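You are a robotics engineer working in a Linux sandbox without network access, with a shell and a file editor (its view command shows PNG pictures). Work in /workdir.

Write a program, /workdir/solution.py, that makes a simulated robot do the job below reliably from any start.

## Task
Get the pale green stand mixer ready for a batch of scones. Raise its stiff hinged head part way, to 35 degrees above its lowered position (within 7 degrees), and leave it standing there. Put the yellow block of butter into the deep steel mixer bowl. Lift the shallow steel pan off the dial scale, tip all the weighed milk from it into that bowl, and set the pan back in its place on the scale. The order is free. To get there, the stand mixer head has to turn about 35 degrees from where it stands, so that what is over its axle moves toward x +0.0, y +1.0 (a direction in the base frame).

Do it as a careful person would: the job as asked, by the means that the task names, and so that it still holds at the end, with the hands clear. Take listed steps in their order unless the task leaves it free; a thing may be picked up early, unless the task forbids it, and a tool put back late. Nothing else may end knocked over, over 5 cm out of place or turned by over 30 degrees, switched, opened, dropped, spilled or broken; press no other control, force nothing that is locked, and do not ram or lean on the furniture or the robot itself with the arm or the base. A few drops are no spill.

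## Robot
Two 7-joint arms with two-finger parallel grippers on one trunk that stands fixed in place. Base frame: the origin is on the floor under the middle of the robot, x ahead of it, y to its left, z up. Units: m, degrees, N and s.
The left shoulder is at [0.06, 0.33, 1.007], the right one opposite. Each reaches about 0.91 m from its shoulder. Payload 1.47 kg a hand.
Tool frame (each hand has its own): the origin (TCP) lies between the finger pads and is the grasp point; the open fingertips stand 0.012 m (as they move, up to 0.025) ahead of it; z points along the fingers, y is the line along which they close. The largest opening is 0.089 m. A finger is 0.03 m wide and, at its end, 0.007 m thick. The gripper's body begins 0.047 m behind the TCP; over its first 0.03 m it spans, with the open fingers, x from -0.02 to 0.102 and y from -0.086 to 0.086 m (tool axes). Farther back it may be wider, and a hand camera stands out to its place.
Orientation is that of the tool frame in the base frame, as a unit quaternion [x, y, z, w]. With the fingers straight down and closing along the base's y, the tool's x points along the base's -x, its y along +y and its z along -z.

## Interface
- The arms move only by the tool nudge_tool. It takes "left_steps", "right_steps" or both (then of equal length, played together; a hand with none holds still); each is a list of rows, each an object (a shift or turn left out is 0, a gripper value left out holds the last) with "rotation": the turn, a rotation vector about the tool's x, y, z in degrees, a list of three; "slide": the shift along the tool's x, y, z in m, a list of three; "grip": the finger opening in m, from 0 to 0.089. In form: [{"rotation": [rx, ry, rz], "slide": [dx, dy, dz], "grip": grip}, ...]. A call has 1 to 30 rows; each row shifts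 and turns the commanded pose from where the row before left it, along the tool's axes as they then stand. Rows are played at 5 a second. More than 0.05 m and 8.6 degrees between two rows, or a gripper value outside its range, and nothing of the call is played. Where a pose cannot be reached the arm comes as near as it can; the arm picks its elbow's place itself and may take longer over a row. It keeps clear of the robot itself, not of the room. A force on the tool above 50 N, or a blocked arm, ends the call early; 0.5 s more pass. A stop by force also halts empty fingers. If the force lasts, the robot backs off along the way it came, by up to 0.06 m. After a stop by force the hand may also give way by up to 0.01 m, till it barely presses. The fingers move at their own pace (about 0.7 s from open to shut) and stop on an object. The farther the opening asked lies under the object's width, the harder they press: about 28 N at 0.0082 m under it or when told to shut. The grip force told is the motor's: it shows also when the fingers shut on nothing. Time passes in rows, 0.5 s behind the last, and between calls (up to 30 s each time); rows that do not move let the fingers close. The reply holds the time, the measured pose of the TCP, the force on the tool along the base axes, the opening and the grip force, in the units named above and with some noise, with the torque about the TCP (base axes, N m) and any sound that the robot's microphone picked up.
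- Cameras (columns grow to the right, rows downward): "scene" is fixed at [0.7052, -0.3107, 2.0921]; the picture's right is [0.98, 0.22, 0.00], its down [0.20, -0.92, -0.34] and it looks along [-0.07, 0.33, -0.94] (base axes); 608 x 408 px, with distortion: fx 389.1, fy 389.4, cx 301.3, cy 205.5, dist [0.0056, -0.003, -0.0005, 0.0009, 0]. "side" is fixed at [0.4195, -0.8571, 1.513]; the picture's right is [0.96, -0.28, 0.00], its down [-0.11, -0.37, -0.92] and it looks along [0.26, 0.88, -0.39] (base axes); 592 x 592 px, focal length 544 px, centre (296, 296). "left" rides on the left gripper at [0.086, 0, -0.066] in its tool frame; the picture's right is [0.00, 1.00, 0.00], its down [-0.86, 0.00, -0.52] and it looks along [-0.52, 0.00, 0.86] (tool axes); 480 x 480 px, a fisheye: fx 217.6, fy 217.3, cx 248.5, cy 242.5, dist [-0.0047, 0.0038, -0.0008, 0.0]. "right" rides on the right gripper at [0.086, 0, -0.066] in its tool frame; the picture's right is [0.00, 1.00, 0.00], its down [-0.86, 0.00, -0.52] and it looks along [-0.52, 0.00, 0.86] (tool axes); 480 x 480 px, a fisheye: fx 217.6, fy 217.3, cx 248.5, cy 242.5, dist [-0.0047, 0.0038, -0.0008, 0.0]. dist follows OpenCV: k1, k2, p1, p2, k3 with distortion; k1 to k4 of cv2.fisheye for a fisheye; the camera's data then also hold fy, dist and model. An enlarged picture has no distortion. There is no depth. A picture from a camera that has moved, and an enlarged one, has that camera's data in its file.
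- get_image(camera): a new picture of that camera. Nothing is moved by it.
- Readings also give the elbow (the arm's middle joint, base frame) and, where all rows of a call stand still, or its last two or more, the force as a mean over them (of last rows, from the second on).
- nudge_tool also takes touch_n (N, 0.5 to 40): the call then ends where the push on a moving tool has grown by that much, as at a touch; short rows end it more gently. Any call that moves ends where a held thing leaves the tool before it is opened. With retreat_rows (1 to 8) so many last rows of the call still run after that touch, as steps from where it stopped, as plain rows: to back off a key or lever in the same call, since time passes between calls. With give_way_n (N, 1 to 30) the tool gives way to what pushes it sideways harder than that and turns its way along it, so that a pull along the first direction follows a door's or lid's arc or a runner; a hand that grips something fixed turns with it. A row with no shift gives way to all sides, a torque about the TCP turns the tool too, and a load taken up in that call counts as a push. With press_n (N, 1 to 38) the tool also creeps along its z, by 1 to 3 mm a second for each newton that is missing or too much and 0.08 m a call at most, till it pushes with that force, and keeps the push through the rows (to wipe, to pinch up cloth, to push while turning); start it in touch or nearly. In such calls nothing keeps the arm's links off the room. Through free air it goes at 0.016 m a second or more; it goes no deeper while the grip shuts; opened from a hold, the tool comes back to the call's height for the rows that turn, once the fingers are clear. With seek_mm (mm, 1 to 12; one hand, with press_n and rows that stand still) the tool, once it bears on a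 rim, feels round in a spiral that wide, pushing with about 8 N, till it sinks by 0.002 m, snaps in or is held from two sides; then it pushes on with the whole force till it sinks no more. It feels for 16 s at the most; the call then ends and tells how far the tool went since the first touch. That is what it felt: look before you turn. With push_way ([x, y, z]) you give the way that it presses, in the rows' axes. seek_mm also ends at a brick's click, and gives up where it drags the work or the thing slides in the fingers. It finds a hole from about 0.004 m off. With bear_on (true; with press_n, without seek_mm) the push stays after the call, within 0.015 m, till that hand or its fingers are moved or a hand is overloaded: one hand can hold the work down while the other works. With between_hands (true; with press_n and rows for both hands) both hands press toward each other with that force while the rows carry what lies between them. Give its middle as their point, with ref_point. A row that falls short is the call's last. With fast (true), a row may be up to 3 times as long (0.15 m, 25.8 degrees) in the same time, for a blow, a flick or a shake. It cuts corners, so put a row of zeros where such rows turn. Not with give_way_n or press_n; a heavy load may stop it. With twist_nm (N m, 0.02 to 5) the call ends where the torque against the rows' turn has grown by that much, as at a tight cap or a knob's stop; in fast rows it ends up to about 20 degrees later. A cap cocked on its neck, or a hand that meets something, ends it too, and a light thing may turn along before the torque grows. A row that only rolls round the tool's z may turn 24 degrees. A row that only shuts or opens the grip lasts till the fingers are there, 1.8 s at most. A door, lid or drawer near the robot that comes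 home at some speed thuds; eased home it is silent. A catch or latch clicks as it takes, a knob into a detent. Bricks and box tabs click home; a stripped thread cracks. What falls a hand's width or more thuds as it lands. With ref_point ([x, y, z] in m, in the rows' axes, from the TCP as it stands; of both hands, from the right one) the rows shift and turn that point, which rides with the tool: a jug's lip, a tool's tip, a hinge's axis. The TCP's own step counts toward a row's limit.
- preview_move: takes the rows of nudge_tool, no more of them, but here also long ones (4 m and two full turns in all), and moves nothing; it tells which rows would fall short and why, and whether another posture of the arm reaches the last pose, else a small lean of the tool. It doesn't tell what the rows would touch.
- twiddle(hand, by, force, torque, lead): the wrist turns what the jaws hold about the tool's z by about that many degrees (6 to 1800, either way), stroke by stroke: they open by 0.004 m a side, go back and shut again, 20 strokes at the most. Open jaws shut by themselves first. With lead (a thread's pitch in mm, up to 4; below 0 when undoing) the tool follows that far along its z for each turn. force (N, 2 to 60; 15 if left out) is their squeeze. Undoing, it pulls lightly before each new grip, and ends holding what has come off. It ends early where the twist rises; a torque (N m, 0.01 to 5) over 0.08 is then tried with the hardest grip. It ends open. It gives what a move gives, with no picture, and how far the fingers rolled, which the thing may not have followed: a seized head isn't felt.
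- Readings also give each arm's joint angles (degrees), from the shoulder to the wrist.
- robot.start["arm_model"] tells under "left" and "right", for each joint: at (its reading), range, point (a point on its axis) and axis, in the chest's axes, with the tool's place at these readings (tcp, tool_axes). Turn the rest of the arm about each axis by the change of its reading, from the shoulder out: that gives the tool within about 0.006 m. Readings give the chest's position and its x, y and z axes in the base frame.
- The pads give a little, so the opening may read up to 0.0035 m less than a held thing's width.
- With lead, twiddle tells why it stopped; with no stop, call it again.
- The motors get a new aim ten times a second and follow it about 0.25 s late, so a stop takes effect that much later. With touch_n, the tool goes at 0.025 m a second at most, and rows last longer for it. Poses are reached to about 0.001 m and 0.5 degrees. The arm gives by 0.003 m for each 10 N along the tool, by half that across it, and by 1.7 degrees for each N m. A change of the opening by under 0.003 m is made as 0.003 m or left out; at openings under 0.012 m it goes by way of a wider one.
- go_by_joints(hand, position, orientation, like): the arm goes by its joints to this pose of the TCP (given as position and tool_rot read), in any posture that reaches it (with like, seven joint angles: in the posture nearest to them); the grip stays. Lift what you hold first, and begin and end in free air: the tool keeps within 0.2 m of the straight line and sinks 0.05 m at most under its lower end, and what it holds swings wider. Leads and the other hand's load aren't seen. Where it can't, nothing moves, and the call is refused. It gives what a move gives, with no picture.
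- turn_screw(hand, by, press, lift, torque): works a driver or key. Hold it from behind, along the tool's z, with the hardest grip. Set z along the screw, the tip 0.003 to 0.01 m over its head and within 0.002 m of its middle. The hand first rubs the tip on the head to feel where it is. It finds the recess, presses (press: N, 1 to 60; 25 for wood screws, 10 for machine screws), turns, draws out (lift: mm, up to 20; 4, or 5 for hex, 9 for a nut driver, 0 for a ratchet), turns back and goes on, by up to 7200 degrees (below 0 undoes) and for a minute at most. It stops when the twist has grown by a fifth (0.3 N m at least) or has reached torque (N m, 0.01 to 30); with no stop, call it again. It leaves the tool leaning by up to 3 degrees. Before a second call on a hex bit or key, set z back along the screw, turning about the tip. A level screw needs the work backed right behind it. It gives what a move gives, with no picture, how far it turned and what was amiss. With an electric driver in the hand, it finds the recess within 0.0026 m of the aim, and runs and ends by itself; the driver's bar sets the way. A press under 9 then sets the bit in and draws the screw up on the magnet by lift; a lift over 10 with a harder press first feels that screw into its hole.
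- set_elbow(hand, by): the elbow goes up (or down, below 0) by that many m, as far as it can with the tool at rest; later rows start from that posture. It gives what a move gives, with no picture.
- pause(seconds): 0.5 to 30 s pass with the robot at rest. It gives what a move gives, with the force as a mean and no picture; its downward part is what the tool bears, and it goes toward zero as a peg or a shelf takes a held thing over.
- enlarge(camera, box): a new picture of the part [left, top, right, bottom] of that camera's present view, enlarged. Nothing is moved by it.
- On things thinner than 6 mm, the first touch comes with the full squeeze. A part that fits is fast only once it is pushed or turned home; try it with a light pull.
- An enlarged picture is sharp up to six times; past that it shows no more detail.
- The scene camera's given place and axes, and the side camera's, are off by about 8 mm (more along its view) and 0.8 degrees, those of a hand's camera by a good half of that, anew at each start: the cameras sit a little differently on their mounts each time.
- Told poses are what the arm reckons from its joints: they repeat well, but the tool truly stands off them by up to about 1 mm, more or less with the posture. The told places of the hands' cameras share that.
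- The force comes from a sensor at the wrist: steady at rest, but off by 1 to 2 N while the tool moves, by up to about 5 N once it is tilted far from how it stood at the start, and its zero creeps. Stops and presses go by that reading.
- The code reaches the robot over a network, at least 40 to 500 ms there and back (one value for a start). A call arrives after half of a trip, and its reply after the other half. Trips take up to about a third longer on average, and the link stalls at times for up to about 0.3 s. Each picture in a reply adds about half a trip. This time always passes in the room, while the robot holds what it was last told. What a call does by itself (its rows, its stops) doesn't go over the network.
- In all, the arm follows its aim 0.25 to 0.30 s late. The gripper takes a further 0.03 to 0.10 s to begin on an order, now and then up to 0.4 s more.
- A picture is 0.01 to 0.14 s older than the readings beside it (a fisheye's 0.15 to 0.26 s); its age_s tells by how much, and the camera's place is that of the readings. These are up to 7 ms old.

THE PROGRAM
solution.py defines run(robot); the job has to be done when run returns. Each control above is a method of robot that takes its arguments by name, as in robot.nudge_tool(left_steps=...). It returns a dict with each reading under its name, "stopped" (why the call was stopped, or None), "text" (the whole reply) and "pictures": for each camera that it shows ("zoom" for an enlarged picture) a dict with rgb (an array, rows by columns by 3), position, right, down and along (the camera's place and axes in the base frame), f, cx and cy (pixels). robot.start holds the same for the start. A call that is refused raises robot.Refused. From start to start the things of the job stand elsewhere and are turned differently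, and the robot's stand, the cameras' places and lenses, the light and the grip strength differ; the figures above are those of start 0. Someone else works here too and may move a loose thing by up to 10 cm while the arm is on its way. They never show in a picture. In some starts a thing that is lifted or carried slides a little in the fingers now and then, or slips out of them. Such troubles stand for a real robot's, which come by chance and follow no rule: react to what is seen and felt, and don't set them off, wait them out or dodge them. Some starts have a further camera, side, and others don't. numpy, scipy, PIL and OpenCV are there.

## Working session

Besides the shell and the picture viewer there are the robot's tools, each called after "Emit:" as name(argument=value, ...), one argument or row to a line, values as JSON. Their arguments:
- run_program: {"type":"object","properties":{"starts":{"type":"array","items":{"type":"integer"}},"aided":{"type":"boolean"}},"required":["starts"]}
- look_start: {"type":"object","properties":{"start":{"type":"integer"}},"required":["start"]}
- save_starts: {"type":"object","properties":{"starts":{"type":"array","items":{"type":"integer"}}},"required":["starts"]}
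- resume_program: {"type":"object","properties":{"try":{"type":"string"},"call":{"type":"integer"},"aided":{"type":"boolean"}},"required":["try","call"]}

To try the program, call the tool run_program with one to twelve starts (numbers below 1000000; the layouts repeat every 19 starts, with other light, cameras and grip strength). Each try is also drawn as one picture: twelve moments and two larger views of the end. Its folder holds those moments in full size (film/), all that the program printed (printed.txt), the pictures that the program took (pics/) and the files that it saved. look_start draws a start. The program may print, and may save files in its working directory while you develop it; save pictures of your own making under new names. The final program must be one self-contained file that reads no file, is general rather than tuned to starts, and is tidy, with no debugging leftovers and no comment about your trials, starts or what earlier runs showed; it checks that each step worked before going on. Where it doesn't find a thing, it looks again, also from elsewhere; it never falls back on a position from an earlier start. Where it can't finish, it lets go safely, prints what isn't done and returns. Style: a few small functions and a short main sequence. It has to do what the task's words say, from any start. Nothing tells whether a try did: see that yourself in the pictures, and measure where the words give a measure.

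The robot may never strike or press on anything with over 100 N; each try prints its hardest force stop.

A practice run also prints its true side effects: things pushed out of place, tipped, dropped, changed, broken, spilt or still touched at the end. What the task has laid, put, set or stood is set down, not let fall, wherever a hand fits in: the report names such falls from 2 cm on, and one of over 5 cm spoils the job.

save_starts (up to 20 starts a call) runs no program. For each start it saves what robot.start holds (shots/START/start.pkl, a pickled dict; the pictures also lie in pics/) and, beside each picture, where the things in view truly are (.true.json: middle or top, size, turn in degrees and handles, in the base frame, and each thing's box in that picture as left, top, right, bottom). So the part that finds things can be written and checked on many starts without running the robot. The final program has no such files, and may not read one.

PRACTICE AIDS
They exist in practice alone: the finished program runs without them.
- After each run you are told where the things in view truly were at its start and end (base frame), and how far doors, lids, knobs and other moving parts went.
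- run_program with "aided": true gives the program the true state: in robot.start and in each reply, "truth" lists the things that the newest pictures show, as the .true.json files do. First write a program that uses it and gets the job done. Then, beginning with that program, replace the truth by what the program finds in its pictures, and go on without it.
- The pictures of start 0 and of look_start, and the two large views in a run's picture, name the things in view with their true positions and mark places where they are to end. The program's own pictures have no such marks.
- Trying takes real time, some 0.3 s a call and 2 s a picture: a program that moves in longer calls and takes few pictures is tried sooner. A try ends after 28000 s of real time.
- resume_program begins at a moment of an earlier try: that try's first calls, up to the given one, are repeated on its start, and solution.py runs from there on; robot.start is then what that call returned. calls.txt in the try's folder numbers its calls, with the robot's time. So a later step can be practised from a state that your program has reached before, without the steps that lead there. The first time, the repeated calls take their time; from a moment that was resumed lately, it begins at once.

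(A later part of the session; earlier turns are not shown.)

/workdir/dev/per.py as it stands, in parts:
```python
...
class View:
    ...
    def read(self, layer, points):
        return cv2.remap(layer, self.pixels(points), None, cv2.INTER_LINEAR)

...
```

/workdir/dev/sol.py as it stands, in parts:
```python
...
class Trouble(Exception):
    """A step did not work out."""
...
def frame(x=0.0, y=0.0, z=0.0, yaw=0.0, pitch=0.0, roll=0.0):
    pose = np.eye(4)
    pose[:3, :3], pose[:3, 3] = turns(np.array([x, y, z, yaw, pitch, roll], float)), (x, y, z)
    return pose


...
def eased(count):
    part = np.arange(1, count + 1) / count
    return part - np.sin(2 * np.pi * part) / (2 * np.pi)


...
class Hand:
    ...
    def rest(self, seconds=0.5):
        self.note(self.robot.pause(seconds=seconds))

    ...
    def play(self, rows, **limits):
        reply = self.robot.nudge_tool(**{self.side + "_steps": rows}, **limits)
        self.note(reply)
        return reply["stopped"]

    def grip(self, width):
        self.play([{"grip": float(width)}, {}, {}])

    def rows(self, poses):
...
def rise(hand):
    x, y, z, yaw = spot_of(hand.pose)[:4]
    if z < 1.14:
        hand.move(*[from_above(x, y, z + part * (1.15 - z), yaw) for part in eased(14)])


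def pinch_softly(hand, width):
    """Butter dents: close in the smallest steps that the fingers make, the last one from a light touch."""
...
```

```bash
cd /workdir && cat dev/sol.py | sed -n 421,900p
```

```text
# ---------------------------------------------------------------- the butter

def over_butter(butter, gap):
    """Near the block's top. A hand that has to lean stays higher, to keep its lower finger off the counter."""
    x, y, z = (frame(*butter) @ [-0.01, 0, max(0.009, butter[2] - COUNTER - 0.025), 1])[:3]
    pose = from_above(x, y, z + gap, butter[3])
    return frame(z=0.035 * np.hypot(*pose[:2, 2])) @ pose


def behind_butter(butter, gap):
    """The fingertips low beside the block's left face, with the hand leaning back over the block."""
    return frame(*butter[:2], COUNTER + 0.042, butter[3] - 90) @ frame(-0.047, pitch=35, roll=180) @ frame(z=-gap)


def over_bowl(bowl, gap):
    """Set back from the bowl's axis, so that the camera fits in too."""
    x, y, z = (frame(*bowl[:3], bearing(bowl)) @ [-0.023, 0, 0, 1])[:3]
    return from_above(x, y, z + gap, bearing(bowl))


def make_room(hand, block, butter, neighbour, radius):
    """Where the open hand would meet a round neighbour, draw the butter away from it. Tell the butter's spot."""
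    along, aside = (np.linalg.inv(frame(*butter)) @ [*neighbour[:3], 1])[:2]
    if np.hypot(along, max(abs(aside) - 0.086, 0)) > radius + 0.015:
        return butter
    hand.grip(0.04)
    butter = home_in(hand, block, butter + [0, 0, 0, 180 * (aside < 0), 0, 0], behind_butter, (0.2,))
    drawn = spot_of(frame(*butter) @ frame(y=-0.06))
    hand.move(behind_butter(butter, 0), behind_butter(drawn, 0), touch_n=8)
    hand.glide(frame(z=0.04) @ hand.pose @ frame(z=-0.16))
    hand.glide(STANDBY)
    return drawn


def roomier_way(butter, bowl, pan):
    """Of the two ways round that the hand can take the butter, the one with room for its camera."""
    def merit(yaw):
        camera = (frame(*butter[:3], yaw) @ [0.095, 0, 0, 1])[:2]
        room = min(np.linalg.norm(camera - bowl[:2]) - 0.14, np.linalg.norm(camera - pan[:2]) - 0.15, 0.04)
        return room - abs(yaw - 30) / 10000

    return max((yaw for yaw in butter[3] + np.arange(-360, 361, 180) if abs(yaw - 30) < 140), key=merit)


def rise(hand):
    x, y, z, yaw = spot_of(hand.pose)[:4]
    if z < 1.14:
        hand.move(*[from_above(x, y, z + part * (1.15 - z), yaw) for part in eased(14)])


def pinch_softly(hand, width):
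    """Butter dents: close in the smallest steps that the fingers make, the last one from a light touch."""
    for _ in range(5):
        for opening in width - 0.004 + 0.0031 * np.arange(4, -1, -1):
            hand.grip(opening)
        first = hand.squeeze
        hand.rest()
        if (first + hand.squeeze) / 2 > 2.7:
            return
        width = hand.width + hand.squeeze / 1600  # butter gives about 1 mm for 1.6 N
    raise Trouble("the fingers do not find the butter")


def lift_butter(hand, block, butter):
    """Pinch the butter, lift it and see that it has not sagged toward the fingertips."""
    pinch_softly(hand, block.size[1])
    seat = np.linalg.inv(hand.pose) @ frame(*butter)
    rise(hand)
    expected = spot_of(hand.pose @ seat)
    seen = find(hand.look(), block, expected, (0.01, 0.01, 0.035, 0, 0, 0))
    if not hand.holding or (seen is not None and seen[2] < expected[2] - 0.014):
        raise Trouble("the butter slips from the fingers")


def set_down(hand, approach, spot, lowest):
    """Lower what the hand holds until it is borne, and tell at which gap."""
    level = approach(spot, 0)[2, 3]
    hand.move(*[approach(spot, gap) for gap in np.linspace(hand.pose[2, 3] - level, lowest, 8)[1:]], touch_n=3)
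    return hand.pose[2, 3] - level


def lay_in_bowl(hand, block, bowl):
    """Let go only where the butter is borne deep in the bowl."""
    for _ in range(3):
        bowl = home_in(hand, BOWL, bowl, over_bowl, (0.11, 0.045))
        if set_down(hand, over_bowl, bowl, -0.12) < block.size[2] / 2 - 0.078:
            hand.grip(0.066)
            rise(hand)
            return bowl
        rise(hand)
    raise Trouble("the way into the bowl is blocked")


def put_butter(hand):
    """Move the butter into the bowl; if that fails, set it back on the counter."""
    bowl, pan, butter = locate(hand, BOWL), locate(hand, PAN), locate(hand, *BLOCKS)
    if np.linalg.norm(butter[:2] - bowl[:2]) < 0.07:
        return
    block = min(BLOCKS, key=lambda block: abs(block.height - butter[2]))
    hand.glide(STANDBY)
    try:
        butter = make_room(hand, block, butter, pan, PAN_RADIUS)
        butter = make_room(hand, block, butter, bowl, BOWL_RADIUS)
        butter[3] = roomier_way(butter, bowl, pan)
        hand.grip(0.089)
        butter = home_in(hand, block, butter, over_butter, (0.19, 0.04, 0))
        lift_butter(hand, block, butter)
        floor = lay_in_bowl(hand, block, bowl) - [0, 0, 0.11, 0, 0, 0]
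        view = hand.look()
        if all(find(view, block, floor, (0.05, 0.05, 0.02, 90, 0, 0)) is None for block in BLOCKS):
            raise Trouble("the butter is not seen in the bowl")
    finally:
        rise(hand)
        if hand.holding:
            hand.glide(over_butter(butter, 0.19))
            set_down(hand, over_butter, butter, -0.003)
            hand.grip(0.075)
            rise(hand)
        hand.glide(STANDBY)


# ---------------------------------------------------------------- the milk

PAN_SIDE = 13  # the direction from the pinch to the middle of the pan
PAN_BEND = frame(-0.1189, 0, -0.0208, pitch=32)  # in its wall; pinched beyond it, the pan cannot slide out
PAN_GRIP = PAN_BEND @ frame(x=0.009, yaw=90, roll=90)
POUR_WAY, POUR_TILT = 85, 68
LIP = frame(yaw=55) @ frame(x=PAN_RADIUS)


def before_pan(pan, gap):
    """On the way to the grip. Farther off, the hand stays higher and looks into the pan."""
    return frame(z=1.5 * max(gap - 0.06, 0)) @ frame(*pan) @ PAN_GRIP @ frame(z=-gap)


def over_scale(place, gap):
    return frame(z=gap) @ frame(*place) @ PAN_GRIP


def pouring(bowl, tilt):
    """The hand's pose with the pan's lip over the middle of the bowl; the lip sinks as the pan tilts."""
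    height = np.interp(tilt, (0, 10, 35), (0.15, 0.06, 0.018))
    lip = frame(*bowl[:2], bowl[2] + height, POUR_WAY) @ frame(x=-0.005, pitch=tilt)
    return lip @ np.linalg.inv(LIP) @ PAN_GRIP


def above_bowl(bowl, gap):
    return frame(0.05, 0.03, gap) @ pouring(bowl, 0)


def weigh_pan(hand):
    hand.rest(2)
    if not hand.holding:
        raise Trouble("the pan is not in the hand")
    return hand.load


def find_place(hand):
    """Where the pan stands on the scale, turned so that the hand takes it from the robot's side."""
    pan = locate(hand, PAN)
    pan[3] = PAN_SIDE
    hand.grip(0.04)
    return home_in(hand, PAN, pan, before_pan, (0.13, 0.08))


def take_pan(hand, place):
    """Lift the pan just clear of the scale, and tell its weight."""
    pan = home_in(hand, PAN, place, before_pan, (0.13, 0.08))
    if hand.move(before_pan(pan, 0.06), before_pan(pan, 0), touch_n=5):
        raise Trouble("the fingers do not get round the pan's wall")
    for width in (0.025, 0.018, 0.013, 0):
        hand.grip(width)
    hand.glide(over_scale(pan, 0.04))
    return weigh_pan(hand)


def leave_pan(hand, place):
    """Set the pan down if the hand has it, let go and draw the hand back."""
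    if hand.holding:
        hand.glide(over_scale(place, 0.04))
        hand.move(over_scale(place, -0.012), touch_n=3)
    hand.grip(0.04)
    hand.glide(hand.pose @ frame(z=-0.065))
    hand.glide(before_pan(place, 0.08))


def tip_pan(hand, bowl):
    bowl = home_in(hand, BOWL, bowl, above_bowl, (0.13,))
    hand.glide(pouring(bowl, 10))
    try:
        hand.move(*[pouring(bowl, 10 + part * (POUR_TILT - 10)) for part in eased(30)])
        hand.rest(3)
    finally:
        tilt = np.degrees(np.arccos((hand.pose @ np.linalg.inv(PAN_GRIP))[2, 2]))
        hand.move(*[pouring(bowl, (1 - part) * tilt) for part in eased(20)])


def pour_milk(hand, place):
    hand.glide(STANDBY)
    bowl = locate(hand, BOWL)
    try:
        full = take_pan(hand, place)
        tip_pan(hand, bowl)
        hand.glide(over_scale(place, 0.04))
        if full - weigh_pan(hand) < 0.4:
            raise Trouble("the pan has not become lighter")
    except Trouble:
        leave_pan(hand, place)
        raise


def return_pan(hand, place):
    try:
        if not hand.holding:
            take_pan(hand, place)
    finally:
        leave_pan(hand, place)
    seen = find(hand.look(), PAN, place)
    if seen is None or np.linalg.norm(seen - place) > 0.008:
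        raise Trouble("the pan does not sit in its place")


# ---------------------------------------------------------------- the job

def attempt(name, step, hand, *more):
    """Try a step a few times, and say so if it does not work out."""
    for _ in range(6):
        try:
            return step(hand, *more)
        except (Trouble, hand.robot.Refused) as trouble:
            why = trouble
    print(f"Not done: {name} ({why})")


def run(robot):
    left, right = Hand(robot, "left"), Hand(robot, "right")
    attempt("raising the mixer head", raise_head, left)
    attempt("putting the butter into the bowl", put_butter, right)
    place = attempt("finding the pan to pour the milk from", find_place, right)
    if place is not None:
        attempt("pouring the milk into the bowl", pour_milk, right, place)
        attempt("setting the pan back on the scale", return_pan, right, place)
    attempt("taking the hand away", Hand.glide, right, STANDBY)
```

```bash
cd /workdir && cat dev/tail.py && cat dev/rep.sh && cat dev/x18.py && cat dev/xs.py; ls runs | tail -12
```

```text
# ---- development logging
import builtins, pickle, sys, traceback
OUT = open('out.txt', 'w'); LOG = []; NOW = dict(truth={}, t=0)
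np.set_printoptions(precision=3, suppress=True, linewidth=200)
def say(*a): builtins.print('%6.1f' % NOW['t'], *a, file=OUT, flush=True)
def print(*a): say('PRINT', *a); builtins.print(*a)
def caller(): return '<'.join(f.name for f in traceback.extract_stack()[::-1] if f.name in STEPS)[:60]
STEPS = {k for k, v in list(globals().items()) if callable(v) and getattr(v, '__module__', 0) == __name__} - {'run', 'attempt', 'search', 'say', 'caller', 'print'}
class Spy:
    def __init__(s, robot): s.robot = robot; s.start = robot.start; s.Refused = robot.Refused; s.last = {}; s.see(robot.start)
    def see(s, r):
        NOW['t'] = r.get('t', NOW['t'])
        if 'right_position' in r: NOW['r'] = r
        for t in r.get('truth', []):
            n = t['name']; NOW['truth'][n] = t
            if n in ('butter', 'mixer bowl', 'scale pan', 'stand mixer') and 'right_position' in r:
                c = np.array(t['centre']); p = np.array(r['right_position']); held = r['right_gripper_force'] > 1.2 and np.linalg.norm(c - p) < (0.17 if n == 'scale pan' else .06) and n in ('butter', 'scale pan')
                v = (c - p) @ Rotation.from_quat(r['right_tool_rot']).as_matrix() if held else c
                if n in s.last and s.last[n][0] == held and np.linalg.norm(v - s.last[n][1]) > 0.004: say('  **', n, 'in hand' if held else 'world', s.last[n][1], '->', v, 'yaw', t['yaw'], 'tilt', t.get('tilt'), 'tcp', p)
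                s.last[n] = held, v
    def __getattr__(s, name):
        def call(**kw):
            r = getattr(s.robot, name)(**kw); s.see(r)
            if name == 'nudge_tool':
                h = 'left' if 'left_steps' in kw else 'right'; rows = kw[h + '_steps']
                say('  ', caller(), len(rows), rows[0].get('grip', ''), 'at', r[h + '_position'], 'F', r[h + '_contact_force'], 'w', r[h + '_width'], r[h + '_gripper_force'], 'q', np.round(r[h + '_joint angles']).astype(int).tolist(), r['stopped'] or '', 'SHORT' * ('short' in r['text']), [l for l in r['text'].split('\n') if 'sound' in l or 'heard' in l] or '')
            if name == 'get_image': LOG.append(dict(tag=caller(), cam=r['pictures'][kw['camera']], truth=dict(NOW['truth']), r={k: v for k, v in NOW['r'].items() if k not in ('pictures', 'truth', 'text')}, t=NOW['t']))
            return r
        return call
def true_spot(name):
    T = NOW['truth']
    try:
        if name in ('mixer head', 'handle'):
            h = T['stand mixer head']; b = np.cross(h['axis'], UP); return np.r_[h['handles'][0], np.degrees(np.arctan2(b[1], b[0]))]
        t = T[{'butter': 'butter', 'bowl': 'mixer bowl', 'pan': 'scale pan'}[name]]; c = np.array(t['centre']); a = np.radians(t['yaw'])
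        if name == 'bowl': return np.r_[c + [-.0185 * np.cos(a), -.0185 * np.sin(a), .075], 0]
        return np.r_[c + [0, 0, .021 * (name == 'pan')], t['yaw']]
    except KeyError: return np.zeros(4)
_search = search
def search(score, centre, reach, *a):
    x, sc = _search(score, centre, reach, *a); f = sys._getframe(1); thing = f.f_locals.get('thing')
    if thing:
        e = (x[:4] - true_spot(thing.name)) * [1000, 1000, 1000, 1]; e[3] = (e[3] + 90) % 180 - 90 if thing.name not in ('pan', 'bowl') else 0
        say('SEE', caller(), thing.name, x, 'err', e.round(1), 'score %.2f' % sc)
    else: say('FIT', f.f_code.co_name, x * ([1000] * 3 + [1] * (len(x) - 3)), 'score %.2f' % sc, NOW['truth'].get('scale pan', {}).get('tilt'))
    if LOG: LOG[-1].setdefault('fits', []).append((thing and thing.name, x, sc))
    return x, sc
def _init(s, *a): Exception.__init__(s, *a); say('TROUBLE', caller(), *a)
Trouble.__init__ = _init
_ha = head_angle
def head_angle(h, s):
    a = _ha(h, s); say('SEE head angle', a, 'true', NOW['truth'].get('stand mixer head', {}).get('now')); return a
_run = run
def run(robot):
    try: _run(Spy(robot))
    except Exception: say(traceback.format_exc()); raise
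    finally: pickle.dump(LOG, open('log.pkl', 'wb'))
#!/bin/bash
# brief report of dev runs
for d in runs/$1_start*; do echo "== $d"; grep -E "PRINT|\*\*|SHORT|TROUBLE|Traceback|sound|head angle" $d/out.txt | cut -c1-${2:-170}; done
for d in runs/$1_start*; do echo -n "$d: "; grep -E "  pinch_softly" $d/out.txt | sed -E 's/.* 3 (0\.0[0-9]{2,3}).* w ([0-9.]+) ([0-9.]+) q[^]]*\] *(stopped)?.*/\1>\2,\3\4/' | awk -F'>' '$1<0.0542' | tr '\n' ' '; echo; done
python3 - $1 <<'P'
import sys,glob,re,collections
for d in sorted(glob.glob(f'runs/{sys.argv[1]}_start*')):
    m=collections.OrderedDict()
    for l in open(d+'/out.txt'):
        g=re.search(r'SEE (\S+) (mixer head|\w+) \[.*err \[(.*)\] score (\S+)',l)
        if g:
            k=('L' if 'locate' in g[1] else 'h')+g[2][:3]; e=[float(x) for x in g[3].split()]
            a=m.setdefault(k,[9,0]); a[0]=min(a[0],float(g[4])); a[1]=max(a[1],(e[0]**2+e[1]**2)**.5)
    print(d[9:],' '.join('%s %.2f/%.0f'%(k,*v) for k,v in m.items()))
P


def run(robot):
    hand = Hand(robot, "right")
    block = BLOCKS[0]
    for _ in range(3):
        try:
            bowl, pan, butter = locate(hand, BOWL), locate(hand, PAN), locate(hand, block)
            butter[3] = roomier_way(butter, bowl, pan)
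            hand.glide(STANDBY)
            butter = home_in(hand, block, butter, over_butter, (0.19, 0.04, 0))
            break
        except Trouble:
            rise(hand); hand.glide(STANDBY)
    base = hand.pose
    depth = 4 if base[1, 3] < -.3 else 5
    def state(st): return ' %.1f,%.1f%s' % (hand.width * 1e3, hand.squeeze, 'S' * bool(st))
    def pinch(depth, start=8):
        hand.grip(.055 + start / 1000)
        return state(hand.play([{'grip': .055 - depth / 1000}] + [{}] * 4))
    def go(*poses): return hand.play(hand.rows(poses))
    def probe():
        hand.grip(.07); go(base)
        return ''.join(pinch(5.5) for _ in range(2))
    say('EXP probe', probe())
    for roll in (3, 6, 9, 12, 15, 20):
        o = ''
        for sign in (1, -1, 1, -1):
            hand.grip(.089); go(frame(z=.035 * np.sin(np.radians(roll))) @ base @ frame(roll=sign * roll))
            o += ' |' + pinch(depth, 34)
            top = hand.pose
            o += ' up' + state(go(*[frame(z=.02 * p) @ top for p in eased(6)]))
            go(frame(z=.025) @ base); o += state(go(frame(z=.02) @ base)); hand.move(base, touch_n=3)
        say('EXP depth', depth, 'roll', roll, o, '| probe', probe())
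    hand.grip(0.07)
import sys,glob,collections
tot=collections.defaultdict(lambda:[0,0,0,0,[]])
for d in sorted(glob.glob(f'runs/{sys.argv[1]}_start*')):
    s='';fresh=True
    for l in open(d+'/out.txt'):
        if 'EXP' not in l: continue
        p=l.split(); v=p[2]; c=float(p[3]); n=float(p[-1]); S='S' in ''.join(p[4:])
        big = c-n>1.0
        s+=' '+v+('S' if S else '')+('(%.1f)'%(c-n) if S or big else '')
        t=tot[v]; t[0 if fresh else 2]+=1; t[1 if fresh else 3]+=(S or big)
        if not(S or big): t[4].append(float(p[-3].split(',')[1]))
        if S or big: fresh=False
    print(d[9:],s, 'end',n)
for v in sorted(tot): t=tot[v]; print(v,'fresh %d/%d dented %d/%d'%(t[1],t[0],t[3],t[2]),'F %.1f'%(sum(t[4])/max(1,len(t[4]))))
044_start132
044_start15
044_start18
044_start9
045_start127
045_start132
045_start15
045_start9
046_start127
046_start132
046_start15
046_start9
```

```bash
cd /workdir && grep -h EXP runs/046_start*/out.txt | cut -c1-230
```

```text
  40.7 EXP probe  51.6,9.7 51.2,9.4
  96.9 EXP depth 5 roll 3  | 52.4,9.3 up 51.6,7.9 51.6,7.8 | 52.4,10.2 up 51.6,8.3 51.6,8.6 | 52.4,10.0 up 51.6,8.0 51.6,7.7 | 52.4,9.3 up 51.6,7.6 51.6,8.0 | probe  51.2,10.0 51.6,9.3
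 151.5 EXP depth 5 roll 6  | 53.2,14.7 up 52.0,7.2 52.0,6.8 | 53.2,13.2 up 51.6,8.2 51.6,8.9 | 53.2,13.3 up 51.6,8.3 51.6,8.6 | 52.8,10.2 up 51.2,6.9 51.2,6.8 | probe  51.2,7.5 51.2,6.8
 207.1 EXP depth 5 roll 9  | 52.8,12.1 up 51.6,9.0 51.2,7.8 | 52.8,13.8 up 51.6,7.3 51.2,6.7 | 53.2,11.7 up 51.6,8.7 51.2,7.9 | 53.2,12.3 up 51.6,8.3 51.6,8.2 | probe  50.8,7.3 51.2,7.3
 262.0 EXP depth 5 roll 12  | 53.2,13.5 up 52.4,12.2 52.0,11.2 | 52.8,14.3 up 51.6,6.6 50.8,4.5 | 52.8,12.6 up 51.6,5.5 50.8,3.9 | 53.2,12.8 up 52.0,9.3 51.6,8.8 | probe  50.8,4.8 50.4,3.2S
 315.9 EXP depth 5 roll 15  | 52.4,11.9 up 51.2,6.8 51.2,3.8 | 52.8,12.4 up 51.6,8.5 50.4,2.4 | 52.8,10.0 up 51.6,7.1 50.8,5.2 | 52.0,9.6 up 50.4,4.9S 49.7,2.4 | probe  51.6,0.0S 50.1,1.3
 371.3 EXP depth 5 roll 20  | 52.0,10.2 up 50.1,2.7S 50.1,1.8 | 52.4,9.8 up 50.1,7.3 49.7,1.7 | 52.0,7.4 up 49.7,1.8S 51.2,5.4 | 51.6,5.2 up 50.8,2.7 50.4,1.6 | probe  50.1,0.5 49.7,1.8
  38.0 EXP probe  51.6,9.8 51.6,8.8
  91.2 EXP depth 5 roll 3  | 52.3,9.8 up 51.6,9.0 51.6,8.8 | 52.1,10.9 up 52.1,7.5 52.1,6.7 | 52.3,10.3 up 51.6,7.9 51.6,8.2 | 52.3,10.3 up 51.6,7.9 51.6,8.6 | probe  51.6,8.2 51.6,8.0
 146.2 EXP depth 5 roll 6  | 52.8,11.4 up 51.1,6.8 51.1,5.9 | 52.8,12.0 up 51.6,5.1 51.6,4.7 | 52.3,11.5 up 51.1,6.6 51.1,6.4 | 52.3,12.5 up 51.6,5.2 51.6,5.5 | probe  51.1,7.2 51.1,7.6
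 200.7 EXP depth 5 roll 9  | 53.3,11.5 up 52.1,9.0 51.6,8.1 | 52.8,13.8 up 52.1,10.5 51.6,8.3 | 53.3,13.0 up 51.6,5.8 51.6,5.2 | 52.8,11.2 up 51.1,5.2S 51.1,5.5 | probe  51.1,6.2 51.1,5.8
 254.0 EXP depth 5 roll 12  | 52.8,13.4 up 52.1,10.5 51.6,8.3 | 53.3,11.6 up 52.1,8.3 50.4,2.0 | 52.1,7.3 up 47.5,0.0S 51.6,4.7 | 51.6,6.9 up 49.9,0.0S 51.6,3.3 | probe  49.7,0.9 49.7,0.7
 305.0 EXP depth 5 roll 15  | 51.6,4.7 up 49.7,0.0S 50.9,2.7 | 51.1,6.7 up 48.7,6.4S 48.7,5.7 | 51.1,3.8S up 49.7,0.0S 50.9,2.5 | 52.3,0.0S up 49.9,0.0 51.1,3.7 | probe  49.7,0.4 49.7,0.1
 357.6 EXP depth 5 roll 20  | 50.9,3.2 up 49.7,0.0S 50.9,2.5 | 50.9,3.9 up 48.7,0.0S 49.9,2.8 | 50.4,4.0 up 48.7,0.0S 49.7,2.5 | 51.1,4.4 up 49.7,0.1S 50.9,2.9 | probe  49.2,0.6 49.2,0.1
  73.2 EXP probe  51.4,8.2 51.4,9.9
 130.0 EXP depth 4 roll 3  | 52.8,7.0 up 52.5,5.8 52.5,5.7 | 52.8,7.6 up 52.5,5.3 52.5,5.4 | 52.5,8.3 up 52.5,5.0 52.5,5.4 | 52.8,7.0 up 52.5,5.5 52.5,5.6 | probe  51.1,9.3 51.4,9.6
 186.0 EXP depth 4 roll 6  | 53.6,9.1 up 52.5,5.9 52.2,5.6 | 53.2,10.7 up 52.2,6.4S 52.2,6.2 | 53.2,8.8 up 52.2,6.4 52.2,6.4 | 53.6,10.0 up 52.5,5.2 52.5,4.8 | probe  51.4,7.9 51.1,9.0
 243.5 EXP depth 4 roll 9  | 53.6,11.6 up 53.2,10.7 52.8,7.7 | 53.6,11.8 up 53.6,11.5 52.8,9.8 | 53.6,12.0 up 53.2,8.3 52.8,7.5 | 53.6,11.8 up 53.2,11.3 52.8,8.4 | probe  51.1,9.7 51.4,8.1
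 300.1 EXP depth 4 roll 12  | 53.9,12.5 up 53.9,12.0 53.9,12.1 | 53.9,12.6 up 53.9,12.3 53.6,11.0 | 53.9,12.1 up 53.6,12.0 53.6,11.5 | 53.9,12.5 up 53.9,11.3 53.2,10.2 | probe  51.4,7.9 51.1,7.4
 355.9 EXP depth 4 roll 15  | 53.9,12.2 up 53.9,11.2 53.6,11.1 | 53.9,11.7 up 53.6,11.1 53.2,9.6 | 52.8,6.9 up 51.1,2.2S 50.8,2.1 | 52.8,7.5 up 50.8,2.6S 50.8,1.6 | probe  49.7,4.4 49.7,0.4S
 411.6 EXP depth 4 roll 20  | 52.5,4.4 up 51.1,1.7S 51.4,3.8 | 52.2,4.0 up 50.4,0.0S 51.1,1.6 | 52.5,3.6 up 50.8,0.1S 51.4,2.2 | 51.4,3.2S up 50.4,0.0 51.1,1.5 | probe  50.0,0.4 49.3,0.4
  39.5 EXP probe  51.7,9.3 51.3,9.7
  91.8 EXP depth 4 roll 3  | 52.8,7.9 up 52.1,6.2 52.1,5.5 | 52.8,7.7 up 52.1,5.5 52.1,5.5 | 52.8,7.9 up 52.1,5.7 52.1,5.7 | 52.8,8.3 up 52.1,6.3 52.1,6.0 | probe  51.3,9.6 51.7,9.7
 144.5 EXP depth 4 roll 6  | 53.6,10.8 up 52.1,5.7 52.1,5.7 | 53.2,11.4 up 52.4,4.4 52.4,5.3 | 53.6,10.3 up 52.1,6.2 52.1,5.7 | 53.6,10.0 up 52.1,6.3 52.1,6.5 | probe  51.7,10.4 51.7,9.5
 197.2 EXP depth 4 roll 9  | 54.0,13.8 up 52.4,5.4 52.4,5.4 | 54.0,11.9 up 52.8,8.2 52.4,7.9 | 54.0,13.2 up 52.8,9.1 52.4,8.7 | 54.0,12.8 up 52.4,7.6 52.1,6.4 | probe  51.3,9.7 51.3,9.5
 250.3 EXP depth 4 roll 12  | 54.3,14.0 up 53.6,13.1 53.2,11.7 | 54.0,14.1 up 52.1,5.9 52.1,4.9 | 54.3,14.5 up 54.0,13.2 53.6,12.4 | 54.0,14.1 up 53.6,12.6 53.2,11.7 | probe  51.7,7.0 51.3,7.6
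 301.9 EXP depth 4 roll 15  | 54.3,13.5 up 53.6,12.3 53.2,11.1 | 54.0,14.1 up 54.0,13.9 53.6,10.6 | 54.0,12.5 up 54.0,12.0 53.2,10.6 | 54.0,11.7 up 53.6,9.9 52.8,8.7 | probe  51.3,5.8 50.9,6.5
 354.5 EXP depth 4 roll 20  | 54.3,15.1 up 54.3,15.1 54.3,14.3 | 54.3,14.8 up 54.3,15.0 54.0,13.8 | 54.3,15.4 up 54.3,15.3 54.3,14.5 | 54.3,15.0 up 54.3,14.7 54.0,14.5 | probe  51.3,6.8 50.9,6.7
```

```bash
cd /workdir && python3 - <<'P'
s=open('dev/sol.py').read()
a=s.index('def pinch_softly'); b=s.index('def lift_butter')
s=s[:a]+'''def pinch_softly(hand, width):
    """Butter dents: close in one stroke to a little under its width."""
    hand.grip(width + 0.008)
    hand.grip(width - 0.005)
    hand.rest()
    if not hand.holding:
        raise Trouble("the fingers do not find the butter")


'''+s[b:]
s=s.replace('''    seat = np.linalg.inv(hand.pose) @ frame(*butter)
    rise(hand)
''','''    seat = np.linalg.inv(hand.pose) @ frame(*butter)
    hand.play(hand.rows([frame(z=0.02 * part) @ hand.pose for part in eased(6)]))  # it may settle between the pads
    rise(hand)
''')
open('dev/sol.py','w').write(s)
P
cp dev/sol.py dev/sol_v3.py; cat dev/sol.py dev/tail.py > solution.py; python3 -c "import ast;ast.parse(open('solution.py').read())"; awk 'length>120' dev/sol.py; sed -i 's/\$1<0.0542/$1<0.0542/' dev/rep.sh
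```

```text
(no output)
```

Emit:
run_program(
  starts=[127,132,133,76,9,28,101,58],
  aided=true,
)

```text
start 127: the program ran to its end; ended at 232 s after 102 calls; force stops 0; side effects: none; picture: runs/047_start127/film.png
truly, at the start (base frame, m): stand mixer head middle [0.544, 0.33, 1.186], turned to -0.0 degrees (shut 0.0, open 50.0); butter middle [0.454, -0.29, 0.918], turned -150.0 degrees; mixer bowl middle [0.553, -0.081, 0.975], turned -102.0 degrees; scale pan middle [0.872, -0.038, 1.147], turned -180.0 degrees; stand mixer speed dial middle [0.617, 0.405, 1.189], turned to 0.0 degrees (shut 0.0, open 120.0); stand mixer beater middle [0.545, 0.25, 1.032], turned to 0.0 degrees (shut 0.0, open 180.0); stand mixer middle [0.545, 0.32, 1.013], turned 0.0 degrees
truly, at the end (base frame, m): stand mixer head middle [0.543, 0.382, 1.246], turned to 33.9 degrees (shut 0.0, open 50.0); butter middle [0.548, -0.068, 0.94], turned -152.0 degrees; mixer bowl middle [0.553, -0.081, 0.975], turned -103.0 degrees; scale pan middle [0.869, -0.038, 1.147], turned 180.0 degrees; stand mixer beater middle [0.544, 0.229, 1.163], turned to 0.0 degrees (shut 0.0, open 180.0); stand mixer speed dial middle [0.616, 0.445, 1.208], turned to 0.0 degrees (shut 0.0, open 120.0); stand mixer middle [0.545, 0.32, 1.013], turned 0.0 degrees
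truly, parts that move: stand mixer head turns from 0 (shut) to 50 (open) degrees: -0 at the start, -0 to 33.9 on the way, 33.9 at the end; stand mixer speed dial turns from 0 (shut) to 120 (open) degrees: 0 at the start, 0 to 0 on the way, 0 at the end; stand mixer beater turns from 0 (shut) to 180 (open) degrees: 0 at the start, 0 to 0 on the way, 0 at the end; dial scale needle turns from -60 (shut) to 380 (open) degrees: 9 at the start, -16 to 28.4 on the way, 0 at the end; dial scale cradle slides from -2 (shut) to 16 (open) mm: 0.4 at the start, -0.7 to 1.2 on the way, 0 at the end

start 132: the program ran to its end; ended at 227 s after 99 calls; force stops 0; side effects: none; picture: runs/047_start132/film.png
truly, at the start (base frame, m): stand mixer head middle [0.544, 0.33, 1.186], turned to -0.0 degrees (shut 0.0, open 50.0); butter middle [0.519, -0.215, 0.918], turned 149.0 degrees; mixer bowl middle [0.501, -0.005, 0.975], turned 85.0 degrees; scale pan middle [0.872, -0.038, 1.147], turned -180.0 degrees; stand mixer speed dial middle [0.617, 0.405, 1.189], turned to 0.0 degrees (shut 0.0, open 120.0); stand mixer beater middle [0.545, 0.25, 1.032], turned to 0.0 degrees (shut 0.0, open 180.0); stand mixer middle [0.545, 0.32, 1.013], turned 0.0 degrees
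truly, at the end (base frame, m): stand mixer head middle [0.543, 0.383, 1.247], turned to 34.4 degrees (shut 0.0, open 50.0); butter middle [0.491, -0.03, 0.937], turned -144.0 degrees; mixer bowl middle [0.5, -0.005, 0.975], turned 85.0 degrees; scale pan middle [0.868, -0.039, 1.147], turned -180.0 degrees; stand mixer beater middle [0.544, 0.229, 1.166], turned to 0.0 degrees (shut 0.0, open 180.0); stand mixer speed dial middle [0.616, 0.445, 1.208], turned to 0.0 degrees (shut 0.0, open 120.0); stand mixer middle [0.545, 0.32, 1.013], turned 0.0 degrees
truly, parts that move: stand mixer head turns from 0 (shut) to 50 (open) degrees: -0 at the start, -0 to 34.4 on the way, 34.4 at the end; stand mixer speed dial turns from 0 (shut) to 120 (open) degrees: 0 at the start, 0 to 0 on the way, 0 at the end; stand mixer beater turns from 0 (shut) to 180 (open) degrees: 0 at the start, 0 to 0 on the way, 0 at the end; dial scale needle turns from -60 (shut) to 380 (open) degrees: 9 at the start, -16 to 30.7 on the way, -0 at the end; dial scale cradle slides from -2 (shut) to 16 (open) mm: 0.4 at the start, -0.7 to 0.4 on the way, -0 at the end

start 133: the program ran to its end; ended at 231 s after 99 calls; force stops 0; side effects: none; picture: runs/047_start133/film.png
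truly, at the start (base frame, m): stand mixer head middle [0.544, 0.33, 1.186], turned to -0.0 degrees (shut 0.0, open 50.0); butter middle [0.726, -0.314, 0.918], turned 32.0 degrees; mixer bowl middle [0.528, 0.027, 0.975], turned -178.0 degrees; scale pan middle [0.872, -0.038, 1.147], turned -180.0 degrees; stand mixer speed dial middle [0.617, 0.405, 1.189], turned to 0.0 degrees (shut 0.0, open 120.0); stand mixer beater middle [0.545, 0.25, 1.032], turned to 0.0 degrees (shut 0.0, open 180.0); stand mixer middle [0.545, 0.32, 1.013], turned 0.0 degrees
truly, at the end (base frame, m): stand mixer head middle [0.543, 0.383, 1.247], turned to 34.3 degrees (shut 0.0, open 50.0); butter middle [0.538, 0.022, 0.937], turned 36.0 degrees; mixer bowl middle [0.528, 0.027, 0.975], turned -178.0 degrees; scale pan middle [0.869, -0.04, 1.147], turned 180.0 degrees; stand mixer beater middle [0.544, 0.229, 1.165], turned to 0.0 degrees (shut 0.0, open 180.0); stand mixer speed dial middle [0.616, 0.445, 1.208], turned to 0.0 degrees (shut 0.0, open 120.0); stand mixer middle [0.545, 0.32, 1.013], turned 0.0 degrees
truly, parts that move: stand mixer head turns from 0 (shut) to 50 (open) degrees: -0 at the start, -0 to 34.3 on the way, 34.3 at the end; stand mixer speed dial turns from 0 (shut) to 120 (open) degrees: 0 at the start, 0 to 0 on the way, 0 at the end; stand mixer beater turns from 0 (shut) to 180 (open) degrees: 0 at the start, 0 to 0 on the way, 0 at the end; dial scale needle turns from -60 (shut) to 380 (open) degrees: 9 at the start, -16 to 30.1 on the way, 0 at the end; dial scale cradle slides from -2 (shut) to 16 (open) mm: 0.4 at the start, -0.7 to 1.3 on the way, 0 at the end

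start 76: the program ran to its end; ended at 232 s after 100 calls; force stops 0; side effects: none; picture: runs/047_start76/film.png
truly, at the start (base frame, m): stand mixer head middle [0.544, 0.33, 1.186], turned to -0.0 degrees (shut 0.0, open 50.0); butter middle [0.726, -0.314, 0.918], turned 32.0 degrees; mixer bowl middle [0.528, 0.027, 0.975], turned -178.0 degrees; scale pan middle [0.872, -0.038, 1.147], turned -180.0 degrees; stand mixer speed dial middle [0.617, 0.405, 1.189], turned to 0.0 degrees (shut 0.0, open 120.0); stand mixer beater middle [0.545, 0.25, 1.032], turned to 0.0 degrees (shut 0.0, open 180.0); stand mixer middle [0.545, 0.32, 1.013], turned 0.0 degrees
truly, at the end (base frame, m): stand mixer head middle [0.543, 0.384, 1.248], turned to 34.8 degrees (shut 0.0, open 50.0); butter middle [0.538, 0.022, 0.937], turned 36.0 degrees; mixer bowl middle [0.528, 0.027, 0.975], turned -178.0 degrees; scale pan middle [0.869, -0.031, 1.147], turned -177.0 degrees; stand mixer beater middle [0.544, 0.229, 1.167], turned to 0.0 degrees (shut 0.0, open 180.0); stand mixer speed dial middle [0.616, 0.446, 1.208], turned to 0.0 degrees (shut 0.0, open 120.0); stand mixer middle [0.545, 0.32, 1.013], turned 0.0 degrees
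truly, parts that move: stand mixer head turns from 0 (shut) to 50 (open) degrees: -0 at the start, -0 to 34.8 on the way, 34.8 at the end; stand mixer speed dial turns from 0 (shut) to 120 (open) degrees: 0 at the start, 0 to 0 on the way, 0 at the end; stand mixer beater turns from 0 (shut) to 180 (open) degrees: 0 at the start, 0 to 0 on the way, 0 at the end; dial scale needle turns from -60 (shut) to 380 (open) degrees: 9 at the start, -16 to 29.2 on the way, 0 at the end; dial scale cradle slides from -2 (shut) to 16 (open) mm: 0.4 at the start, -0.7 to 1.2 on the way, 0 at the end

start 9: the program ran to its end; ended at 238 s after 109 calls; force stops 0; side effects: none; picture: runs/047_start9/film.png
truly, at the start (base frame, m): stand mixer head middle [0.544, 0.33, 1.186], turned to -0.0 degrees (shut 0.0, open 50.0); butter middle [0.571, -0.317, 0.918], turned 83.0 degrees; mixer bowl middle [0.539, -0.064, 0.975], turned -46.0 degrees; scale pan middle [0.872, -0.038, 1.147], turned -180.0 degrees; stand mixer speed dial middle [0.617, 0.405, 1.189], turned to 0.0 degrees (shut 0.0, open 120.0); stand mixer beater middle [0.545, 0.25, 1.032], turned to 0.0 degrees (shut 0.0, open 180.0); stand mixer middle [0.545, 0.32, 1.013], turned 0.0 degrees
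truly, at the end (base frame, m): stand mixer head middle [0.543, 0.381, 1.246], turned to 33.6 degrees (shut 0.0, open 50.0); butter middle [0.516, -0.056, 0.937], turned 29.0 degrees; mixer bowl middle [0.538, -0.064, 0.975], turned -46.0 degrees; scale pan middle [0.871, -0.038, 1.147], turned 180.0 degrees; stand mixer beater middle [0.544, 0.229, 1.162], turned to 0.0 degrees (shut 0.0, open 180.0); stand mixer speed dial middle [0.616, 0.444, 1.207], turned to 0.0 degrees (shut 0.0, open 120.0); stand mixer middle [0.545, 0.32, 1.013], turned 0.0 degrees
truly, parts that move: stand mixer head turns from 0 (shut) to 50 (open) degrees: -0 at the start, -0 to 33.6 on the way, 33.6 at the end; stand mixer speed dial turns from 0 (shut) to 120 (open) degrees: 0 at the start, 0 to 0 on the way, 0 at the end; stand mixer beater turns from 0 (shut) to 180 (open) degrees: 0 at the start, 0 to 0 on the way, 0 at the end; dial scale needle turns from -60 (shut) to 380 (open) degrees: 9 at the start, -15.9 to 23.2 on the way, 0 at the end; dial scale cradle slides from -2 (shut) to 16 (open) mm: 0.4 at the start, -0.7 to 1 on the way, 0 at the end

start 28: the program ran to its end; ended at 223 s after 97 calls; force stops 0; side effects: none; picture: runs/047_start28/film.png
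truly, at the start (base frame, m): stand mixer head middle [0.544, 0.33, 1.186], turned to -0.0 degrees (shut 0.0, open 50.0); butter middle [0.571, -0.317, 0.918], turned 83.0 degrees; mixer bowl middle [0.539, -0.064, 0.975], turned -46.0 degrees; scale pan middle [0.872, -0.038, 1.147], turned -180.0 degrees; stand mixer speed dial middle [0.617, 0.405, 1.189], turned to 0.0 degrees (shut 0.0, open 120.0); stand mixer beater middle [0.545, 0.25, 1.032], turned to 0.0 degrees (shut 0.0, open 180.0); stand mixer middle [0.545, 0.32, 1.013], turned 0.0 degrees
truly, at the end (base frame, m): stand mixer head middle [0.543, 0.382, 1.247], turned to 34.2 degrees (shut 0.0, open 50.0); butter middle [0.517, -0.056, 0.937], turned 31.0 degrees; mixer bowl middle [0.538, -0.064, 0.975], turned -46.0 degrees; scale pan middle [0.871, -0.039, 1.147], turned 180.0 degrees; stand mixer beater middle [0.544, 0.229, 1.164], turned to 0.0 degrees (shut 0.0, open 180.0); stand mixer speed dial middle [0.616, 0.445, 1.208], turned to 0.0 degrees (shut 0.0, open 120.0); stand mixer middle [0.545, 0.32, 1.013], turned 0.0 degrees
truly, parts that move: stand mixer head turns from 0 (shut) to 50 (open) degrees: -0 at the start, -0 to 34.2 on the way, 34.2 at the end; stand mixer speed dial turns from 0 (shut) to 120 (open) degrees: 0 at the start, 0 to 0 on the way, 0 at the end; stand mixer beater turns from 0 (shut) to 180 (open) degrees: 0 at the start, 0 to 0 on the way, 0 at the end; dial scale needle turns from -60 (shut) to 380 (open) degrees: 9 at the start, -16 to 28 on the way, 0 at the end; dial scale cradle slides from -2 (shut) to 16 (open) mm: 0.4 at the start, -0.7 to 1.2 on the way, 0 at the end

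start 101: the program ran to its end; ended at 224 s after 102 calls; force stops 0; side effects: none; picture: runs/047_start101/film.png
truly, at the start (base frame, m): stand mixer head middle [0.544, 0.33, 1.186], turned to -0.0 degrees (shut 0.0, open 50.0); butter middle [0.661, -0.29, 0.918], turned 147.0 degrees; mixer bowl middle [0.562, -0.07, 0.975], turned 1.0 degrees; scale pan middle [0.872, -0.038, 1.147], turned -180.0 degrees; stand mixer speed dial middle [0.617, 0.405, 1.189], turned to 0.0 degrees (shut 0.0, open 120.0); stand mixer beater middle [0.545, 0.25, 1.032], turned to 0.0 degrees (shut 0.0, open 180.0); stand mixer middle [0.545, 0.32, 1.013], turned 0.0 degrees
truly, at the end (base frame, m): stand mixer head middle [0.543, 0.384, 1.248], turned to 35.1 degrees (shut 0.0, open 50.0); butter middle [0.533, -0.075, 0.938], turned -152.0 degrees; mixer bowl middle [0.562, -0.07, 0.975], turned 1.0 degrees; scale pan middle [0.869, -0.038, 1.147], turned -180.0 degrees; stand mixer beater middle [0.544, 0.229, 1.168], turned to 0.0 degrees (shut 0.0, open 180.0); stand mixer speed dial middle [0.616, 0.446, 1.208], turned to 0.0 degrees (shut 0.0, open 120.0); stand mixer middle [0.545, 0.32, 1.013], turned 0.0 degrees
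truly, parts that move: stand mixer head turns from 0 (shut) to 50 (open) degrees: -0 at the start, -0 to 35.1 on the way, 35.1 at the end; stand mixer speed dial turns from 0 (shut) to 120 (open) degrees: 0 at the start, 0 to 0 on the way, 0 at the end; stand mixer beater turns from 0 (shut) to 180 (open) degrees: 0 at the start, 0 to 0 on the way, 0 at the end; dial scale needle turns from -60 (shut) to 380 (open) degrees: 9 at the start, -16 to 29 on the way, -0 at the end; dial scale cradle slides from -2 (shut) to 16 (open) mm: 0.4 at the start, -0.7 to 1.2 on the way, -0 at the end

start 58: the program ran to its end; ended at 236 s after 108 calls; force stops 0; side effects: none; picture: runs/047_start58/film.png
truly, at the start (base frame, m): stand mixer head middle [0.544, 0.28, 1.186], turned to -0.0 degrees (shut 0.0, open 50.0); butter middle [0.717, -0.385, 0.918], turned -159.0 degrees; mixer bowl middle [0.505, -0.087, 0.975], turned 179.0 degrees; scale pan middle [0.872, -0.088, 1.147], turned -180.0 degrees; stand mixer speed dial middle [0.617, 0.355, 1.189], turned to 0.0 degrees (shut 0.0, open 120.0); stand mixer beater middle [0.545, 0.2, 1.032], turned to 0.0 degrees (shut 0.0, open 180.0); stand mixer middle [0.545, 0.27, 1.013], turned 0.0 degrees
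truly, at the end (base frame, m): stand mixer head middle [0.543, 0.332, 1.247], turned to 34.3 degrees (shut 0.0, open 50.0); butter middle [0.512, -0.094, 0.938], turned -153.0 degrees; mixer bowl middle [0.504, -0.087, 0.975], turned 180.0 degrees; scale pan middle [0.873, -0.087, 1.147], turned 180.0 degrees; stand mixer beater middle [0.544, 0.179, 1.165], turned to 0.0 degrees (shut 0.0, open 180.0); stand mixer speed dial middle [0.617, 0.395, 1.208], turned to 0.0 degrees (shut 0.0, open 120.0); stand mixer middle [0.545, 0.27, 1.013], turned 0.0 degrees
truly, parts that move: stand mixer head turns from 0 (shut) to 50 (open) degrees: -0 at the start, -0 to 34.3 on the way, 34.3 at the end; stand mixer speed dial turns from 0 (shut) to 120 (open) degrees: 0 at the start, 0 to 0 on the way, 0 at the end; stand mixer beater turns from 0 (shut) to 180 (open) degrees: 0 at the start, 0 to 0 on the way, 0 at the end; dial scale needle turns from -60 (shut) to 380 (open) degrees: 9 at the start, -16 to 22.7 on the way, 0 at the end; dial scale cradle slides from -2 (shut) to 16 (open) mm: 0.4 at the start, -0.7 to 0.9 on the way, 0 at the end
```

```bash
cd /workdir && dev/rep.sh 047 200; grep -E "lift_butter" runs/047_start9/out.txt | cut -c1-220
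```

```text
== runs/047_start101
  34.7 SEE head angle 35.0 true 35.1
 107.7   ** butter in hand [0.008 0.001 0.009] -> [0.01  0.001 0.016] yaw -152.0 tilt 16 tcp [ 0.523 -0.08   0.956]
== runs/047_start127
  36.3 SEE head angle 34.25 true 33.9
== runs/047_start132
  35.9 SEE head angle 34.5 true 34.4
== runs/047_start133
  36.2 SEE head angle 34.25 true 34.3
== runs/047_start28
  44.6 SEE head angle 34.25 true 34.2
 101.0   ** butter in hand [ 0.009 -0.     0.01 ] -> [ 0.009 -0.     0.014] yaw 30.0 tilt 1 tcp [ 0.508 -0.07   1.159]
== runs/047_start58
  39.5 SEE head angle 34.5 true 34.3
  94.6   ** butter in hand [0.009 0.    0.009] -> [0.008 0.    0.018] yaw -159.0 tilt 12 tcp [ 0.709 -0.389  1.15 ]
== runs/047_start76
  45.1 SEE head angle 34.75 true 34.8
 198.6   ** scale pan in hand [-0.003  0.058  0.092] -> [0.004 0.059 0.092] yaw -176.0 tilt 67 tcp [ 0.447 -0.062  1.245]
== runs/047_start9
  45.1 SEE head angle 34.25 true 33.6
runs/047_start101:   80.1    pinch_softly<lift_butter<put_butter 3 0.05 at [0.655, -0.2841, 0.9276] F [-0.5, -0.7, 1.1] w 0.0525 6.2 q [20, 28, -20, 88, 10, 66, 32]    
runs/047_start127:   85.3    pinch_softly<lift_butter<put_butter 3 0.05 at [0.445, -0.2953, 0.9272] F [-0.8, 0.3, 1.4] w 0.052 7.9 q [24, -14, -18, 138, -5, 56, -21]    
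runs/047_start132:   82.3    pinch_softly<lift_butter<put_butter 3 0.05 at [0.511, -0.2105, 0.9276] F [-0.1, -0.2, 2.5] w 0.0521 7.7 q [20, 2, -6, 122, 0, 57, 47]    
runs/047_start133:   83.7    pinch_softly<lift_butter<put_butter 3 0.05 at [0.7188, -0.3195, 0.9274] F [0.1, 0.4, 0.6] w 0.0525 6.2 q [12, 42, -18, 64, 12, 75, -38]    
runs/047_start28:   88.9    pinch_softly<lift_butter<put_butter 3 0.05 at [0.57, -0.3258, 0.9277] F [-0.1, -0.3, 2.3] w 0.0525 6.2 q [25, 11, -27, 112, 6, 59, -87]    
runs/047_start58:   88.3    pinch_softly<lift_butter<put_butter 3 0.05 at [0.7093, -0.389, 0.9276] F [0.3, -0.4, 1.7] w 0.0521 7.5 q [8, 41, -22, 68, 15, 74, -33]    
runs/047_start76:   94.5    pinch_softly<lift_butter<put_butter 3 0.05 at [0.7196, -0.3176, 0.9275] F [0.1, -0.2, 1.0] w 0.0524 6.5 q [13, 43, -19, 64, 13, 75, -37]    
runs/047_start9:   92.7    pinch_softly<lift_butter<put_butter 3 0.05 at [0.5696, -0.3259, 0.9276] F [-0.9, -0.1, 2.4] w 0.0517 8.6 q [25, 10, -26, 112, 5, 58, -86]    
start101 Lmix 0.72/13 hhan 0.67/5 Lbow 0.49/21 Lpan 0.63/13 Lbut 0.42/49 hbut 0.53/2 hbow 0.54/2 hpan 0.48/4
start127 Lmix 0.79/13 hhan 0.66/1 Lbow 0.67/20 Lpan 0.66/14 Lbut 0.51/27 hbut 0.56/8 hbow 0.51/6 hpan 0.51/4
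start132 Lmix 0.70/16 hhan 0.66/4 Lbow 0.56/13 Lpan 0.50/14 Lbut 0.50/32 hbut 0.47/4 hbow 0.52/3 hpan 0.49/7
start133 Lmix 0.73/11 hhan 0.66/3 Lbow 0.64/17 Lpan 0.64/9 Lbut 0.59/34 hbut 0.59/7 hbow 0.52/2 hpan 0.44/5
start28 Lmix 0.43/35 hhan 0.66/2 Lbow 0.71/8 Lpan 0.71/12 Lbut 0.59/17 hbut 0.46/2 hbow 0.48/2 hpan 0.50/3
start58 Lmix 0.76/30 hhan 0.65/2 Lbow 0.59/26 Lpan 0.63/27 Lbut 0.53/43 hbut 0.49/5 hbow 0.55/3 hpan 0.47/4
start76 Lmix 0.33/166 hhan 0.68/4 Lbow 0.60/9 Lpan 0.61/11 Lbut 0.34/22 hbut 0.48/7 hbow 0.51/6 hpan 0.51/6
start9 Lmix 0.55/13 hhan 0.69/3 Lbow 0.58/18 Lpan 0.58/13 Lbut 0.54/21 hbut 0.55/2 hbow 0.51/5 hpan 0.51/5
  91.2    pinch_softly<lift_butter<put_butter 3 0.063 at [0.5696, -0.3261, 0.9271] F [-0.2, 0.0, 0.0] w 0.0627 0.1 q [25, 10, -26, 112, 5, 58, -86]   
  92.7    pinch_softly<lift_butter<put_butter 3 0.05 at [0.5696, -0.3259, 0.9276] F [-0.9, -0.1, 2.4] w 0.0517 8.6 q [25, 10, -26, 112, 5, 58, -86]   
  95.7    lift_butter<put_butter 6  at [0.5696, -0.3262, 0.9467] F [-0.2, -0.2, -2.4] w 0.0517 8.2 q [25, 9, -26, 110, 4, 61, -86]   
  99.2    rise<lift_butter<put_butter 14  at [0.5705, -0.3269, 1.15] F [-0.1, 0.1, -2.2] w 0.0517 8.0 q [21, 11, -25, 74, 5, 96, -86]   
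 100.2 SEE find<lift_butter<put_butter butter [ 0.571 -0.317  1.137 82.951 -0.455  0.515] err [-0.4  0.8 -3.6 -0. ] score 0.58
```

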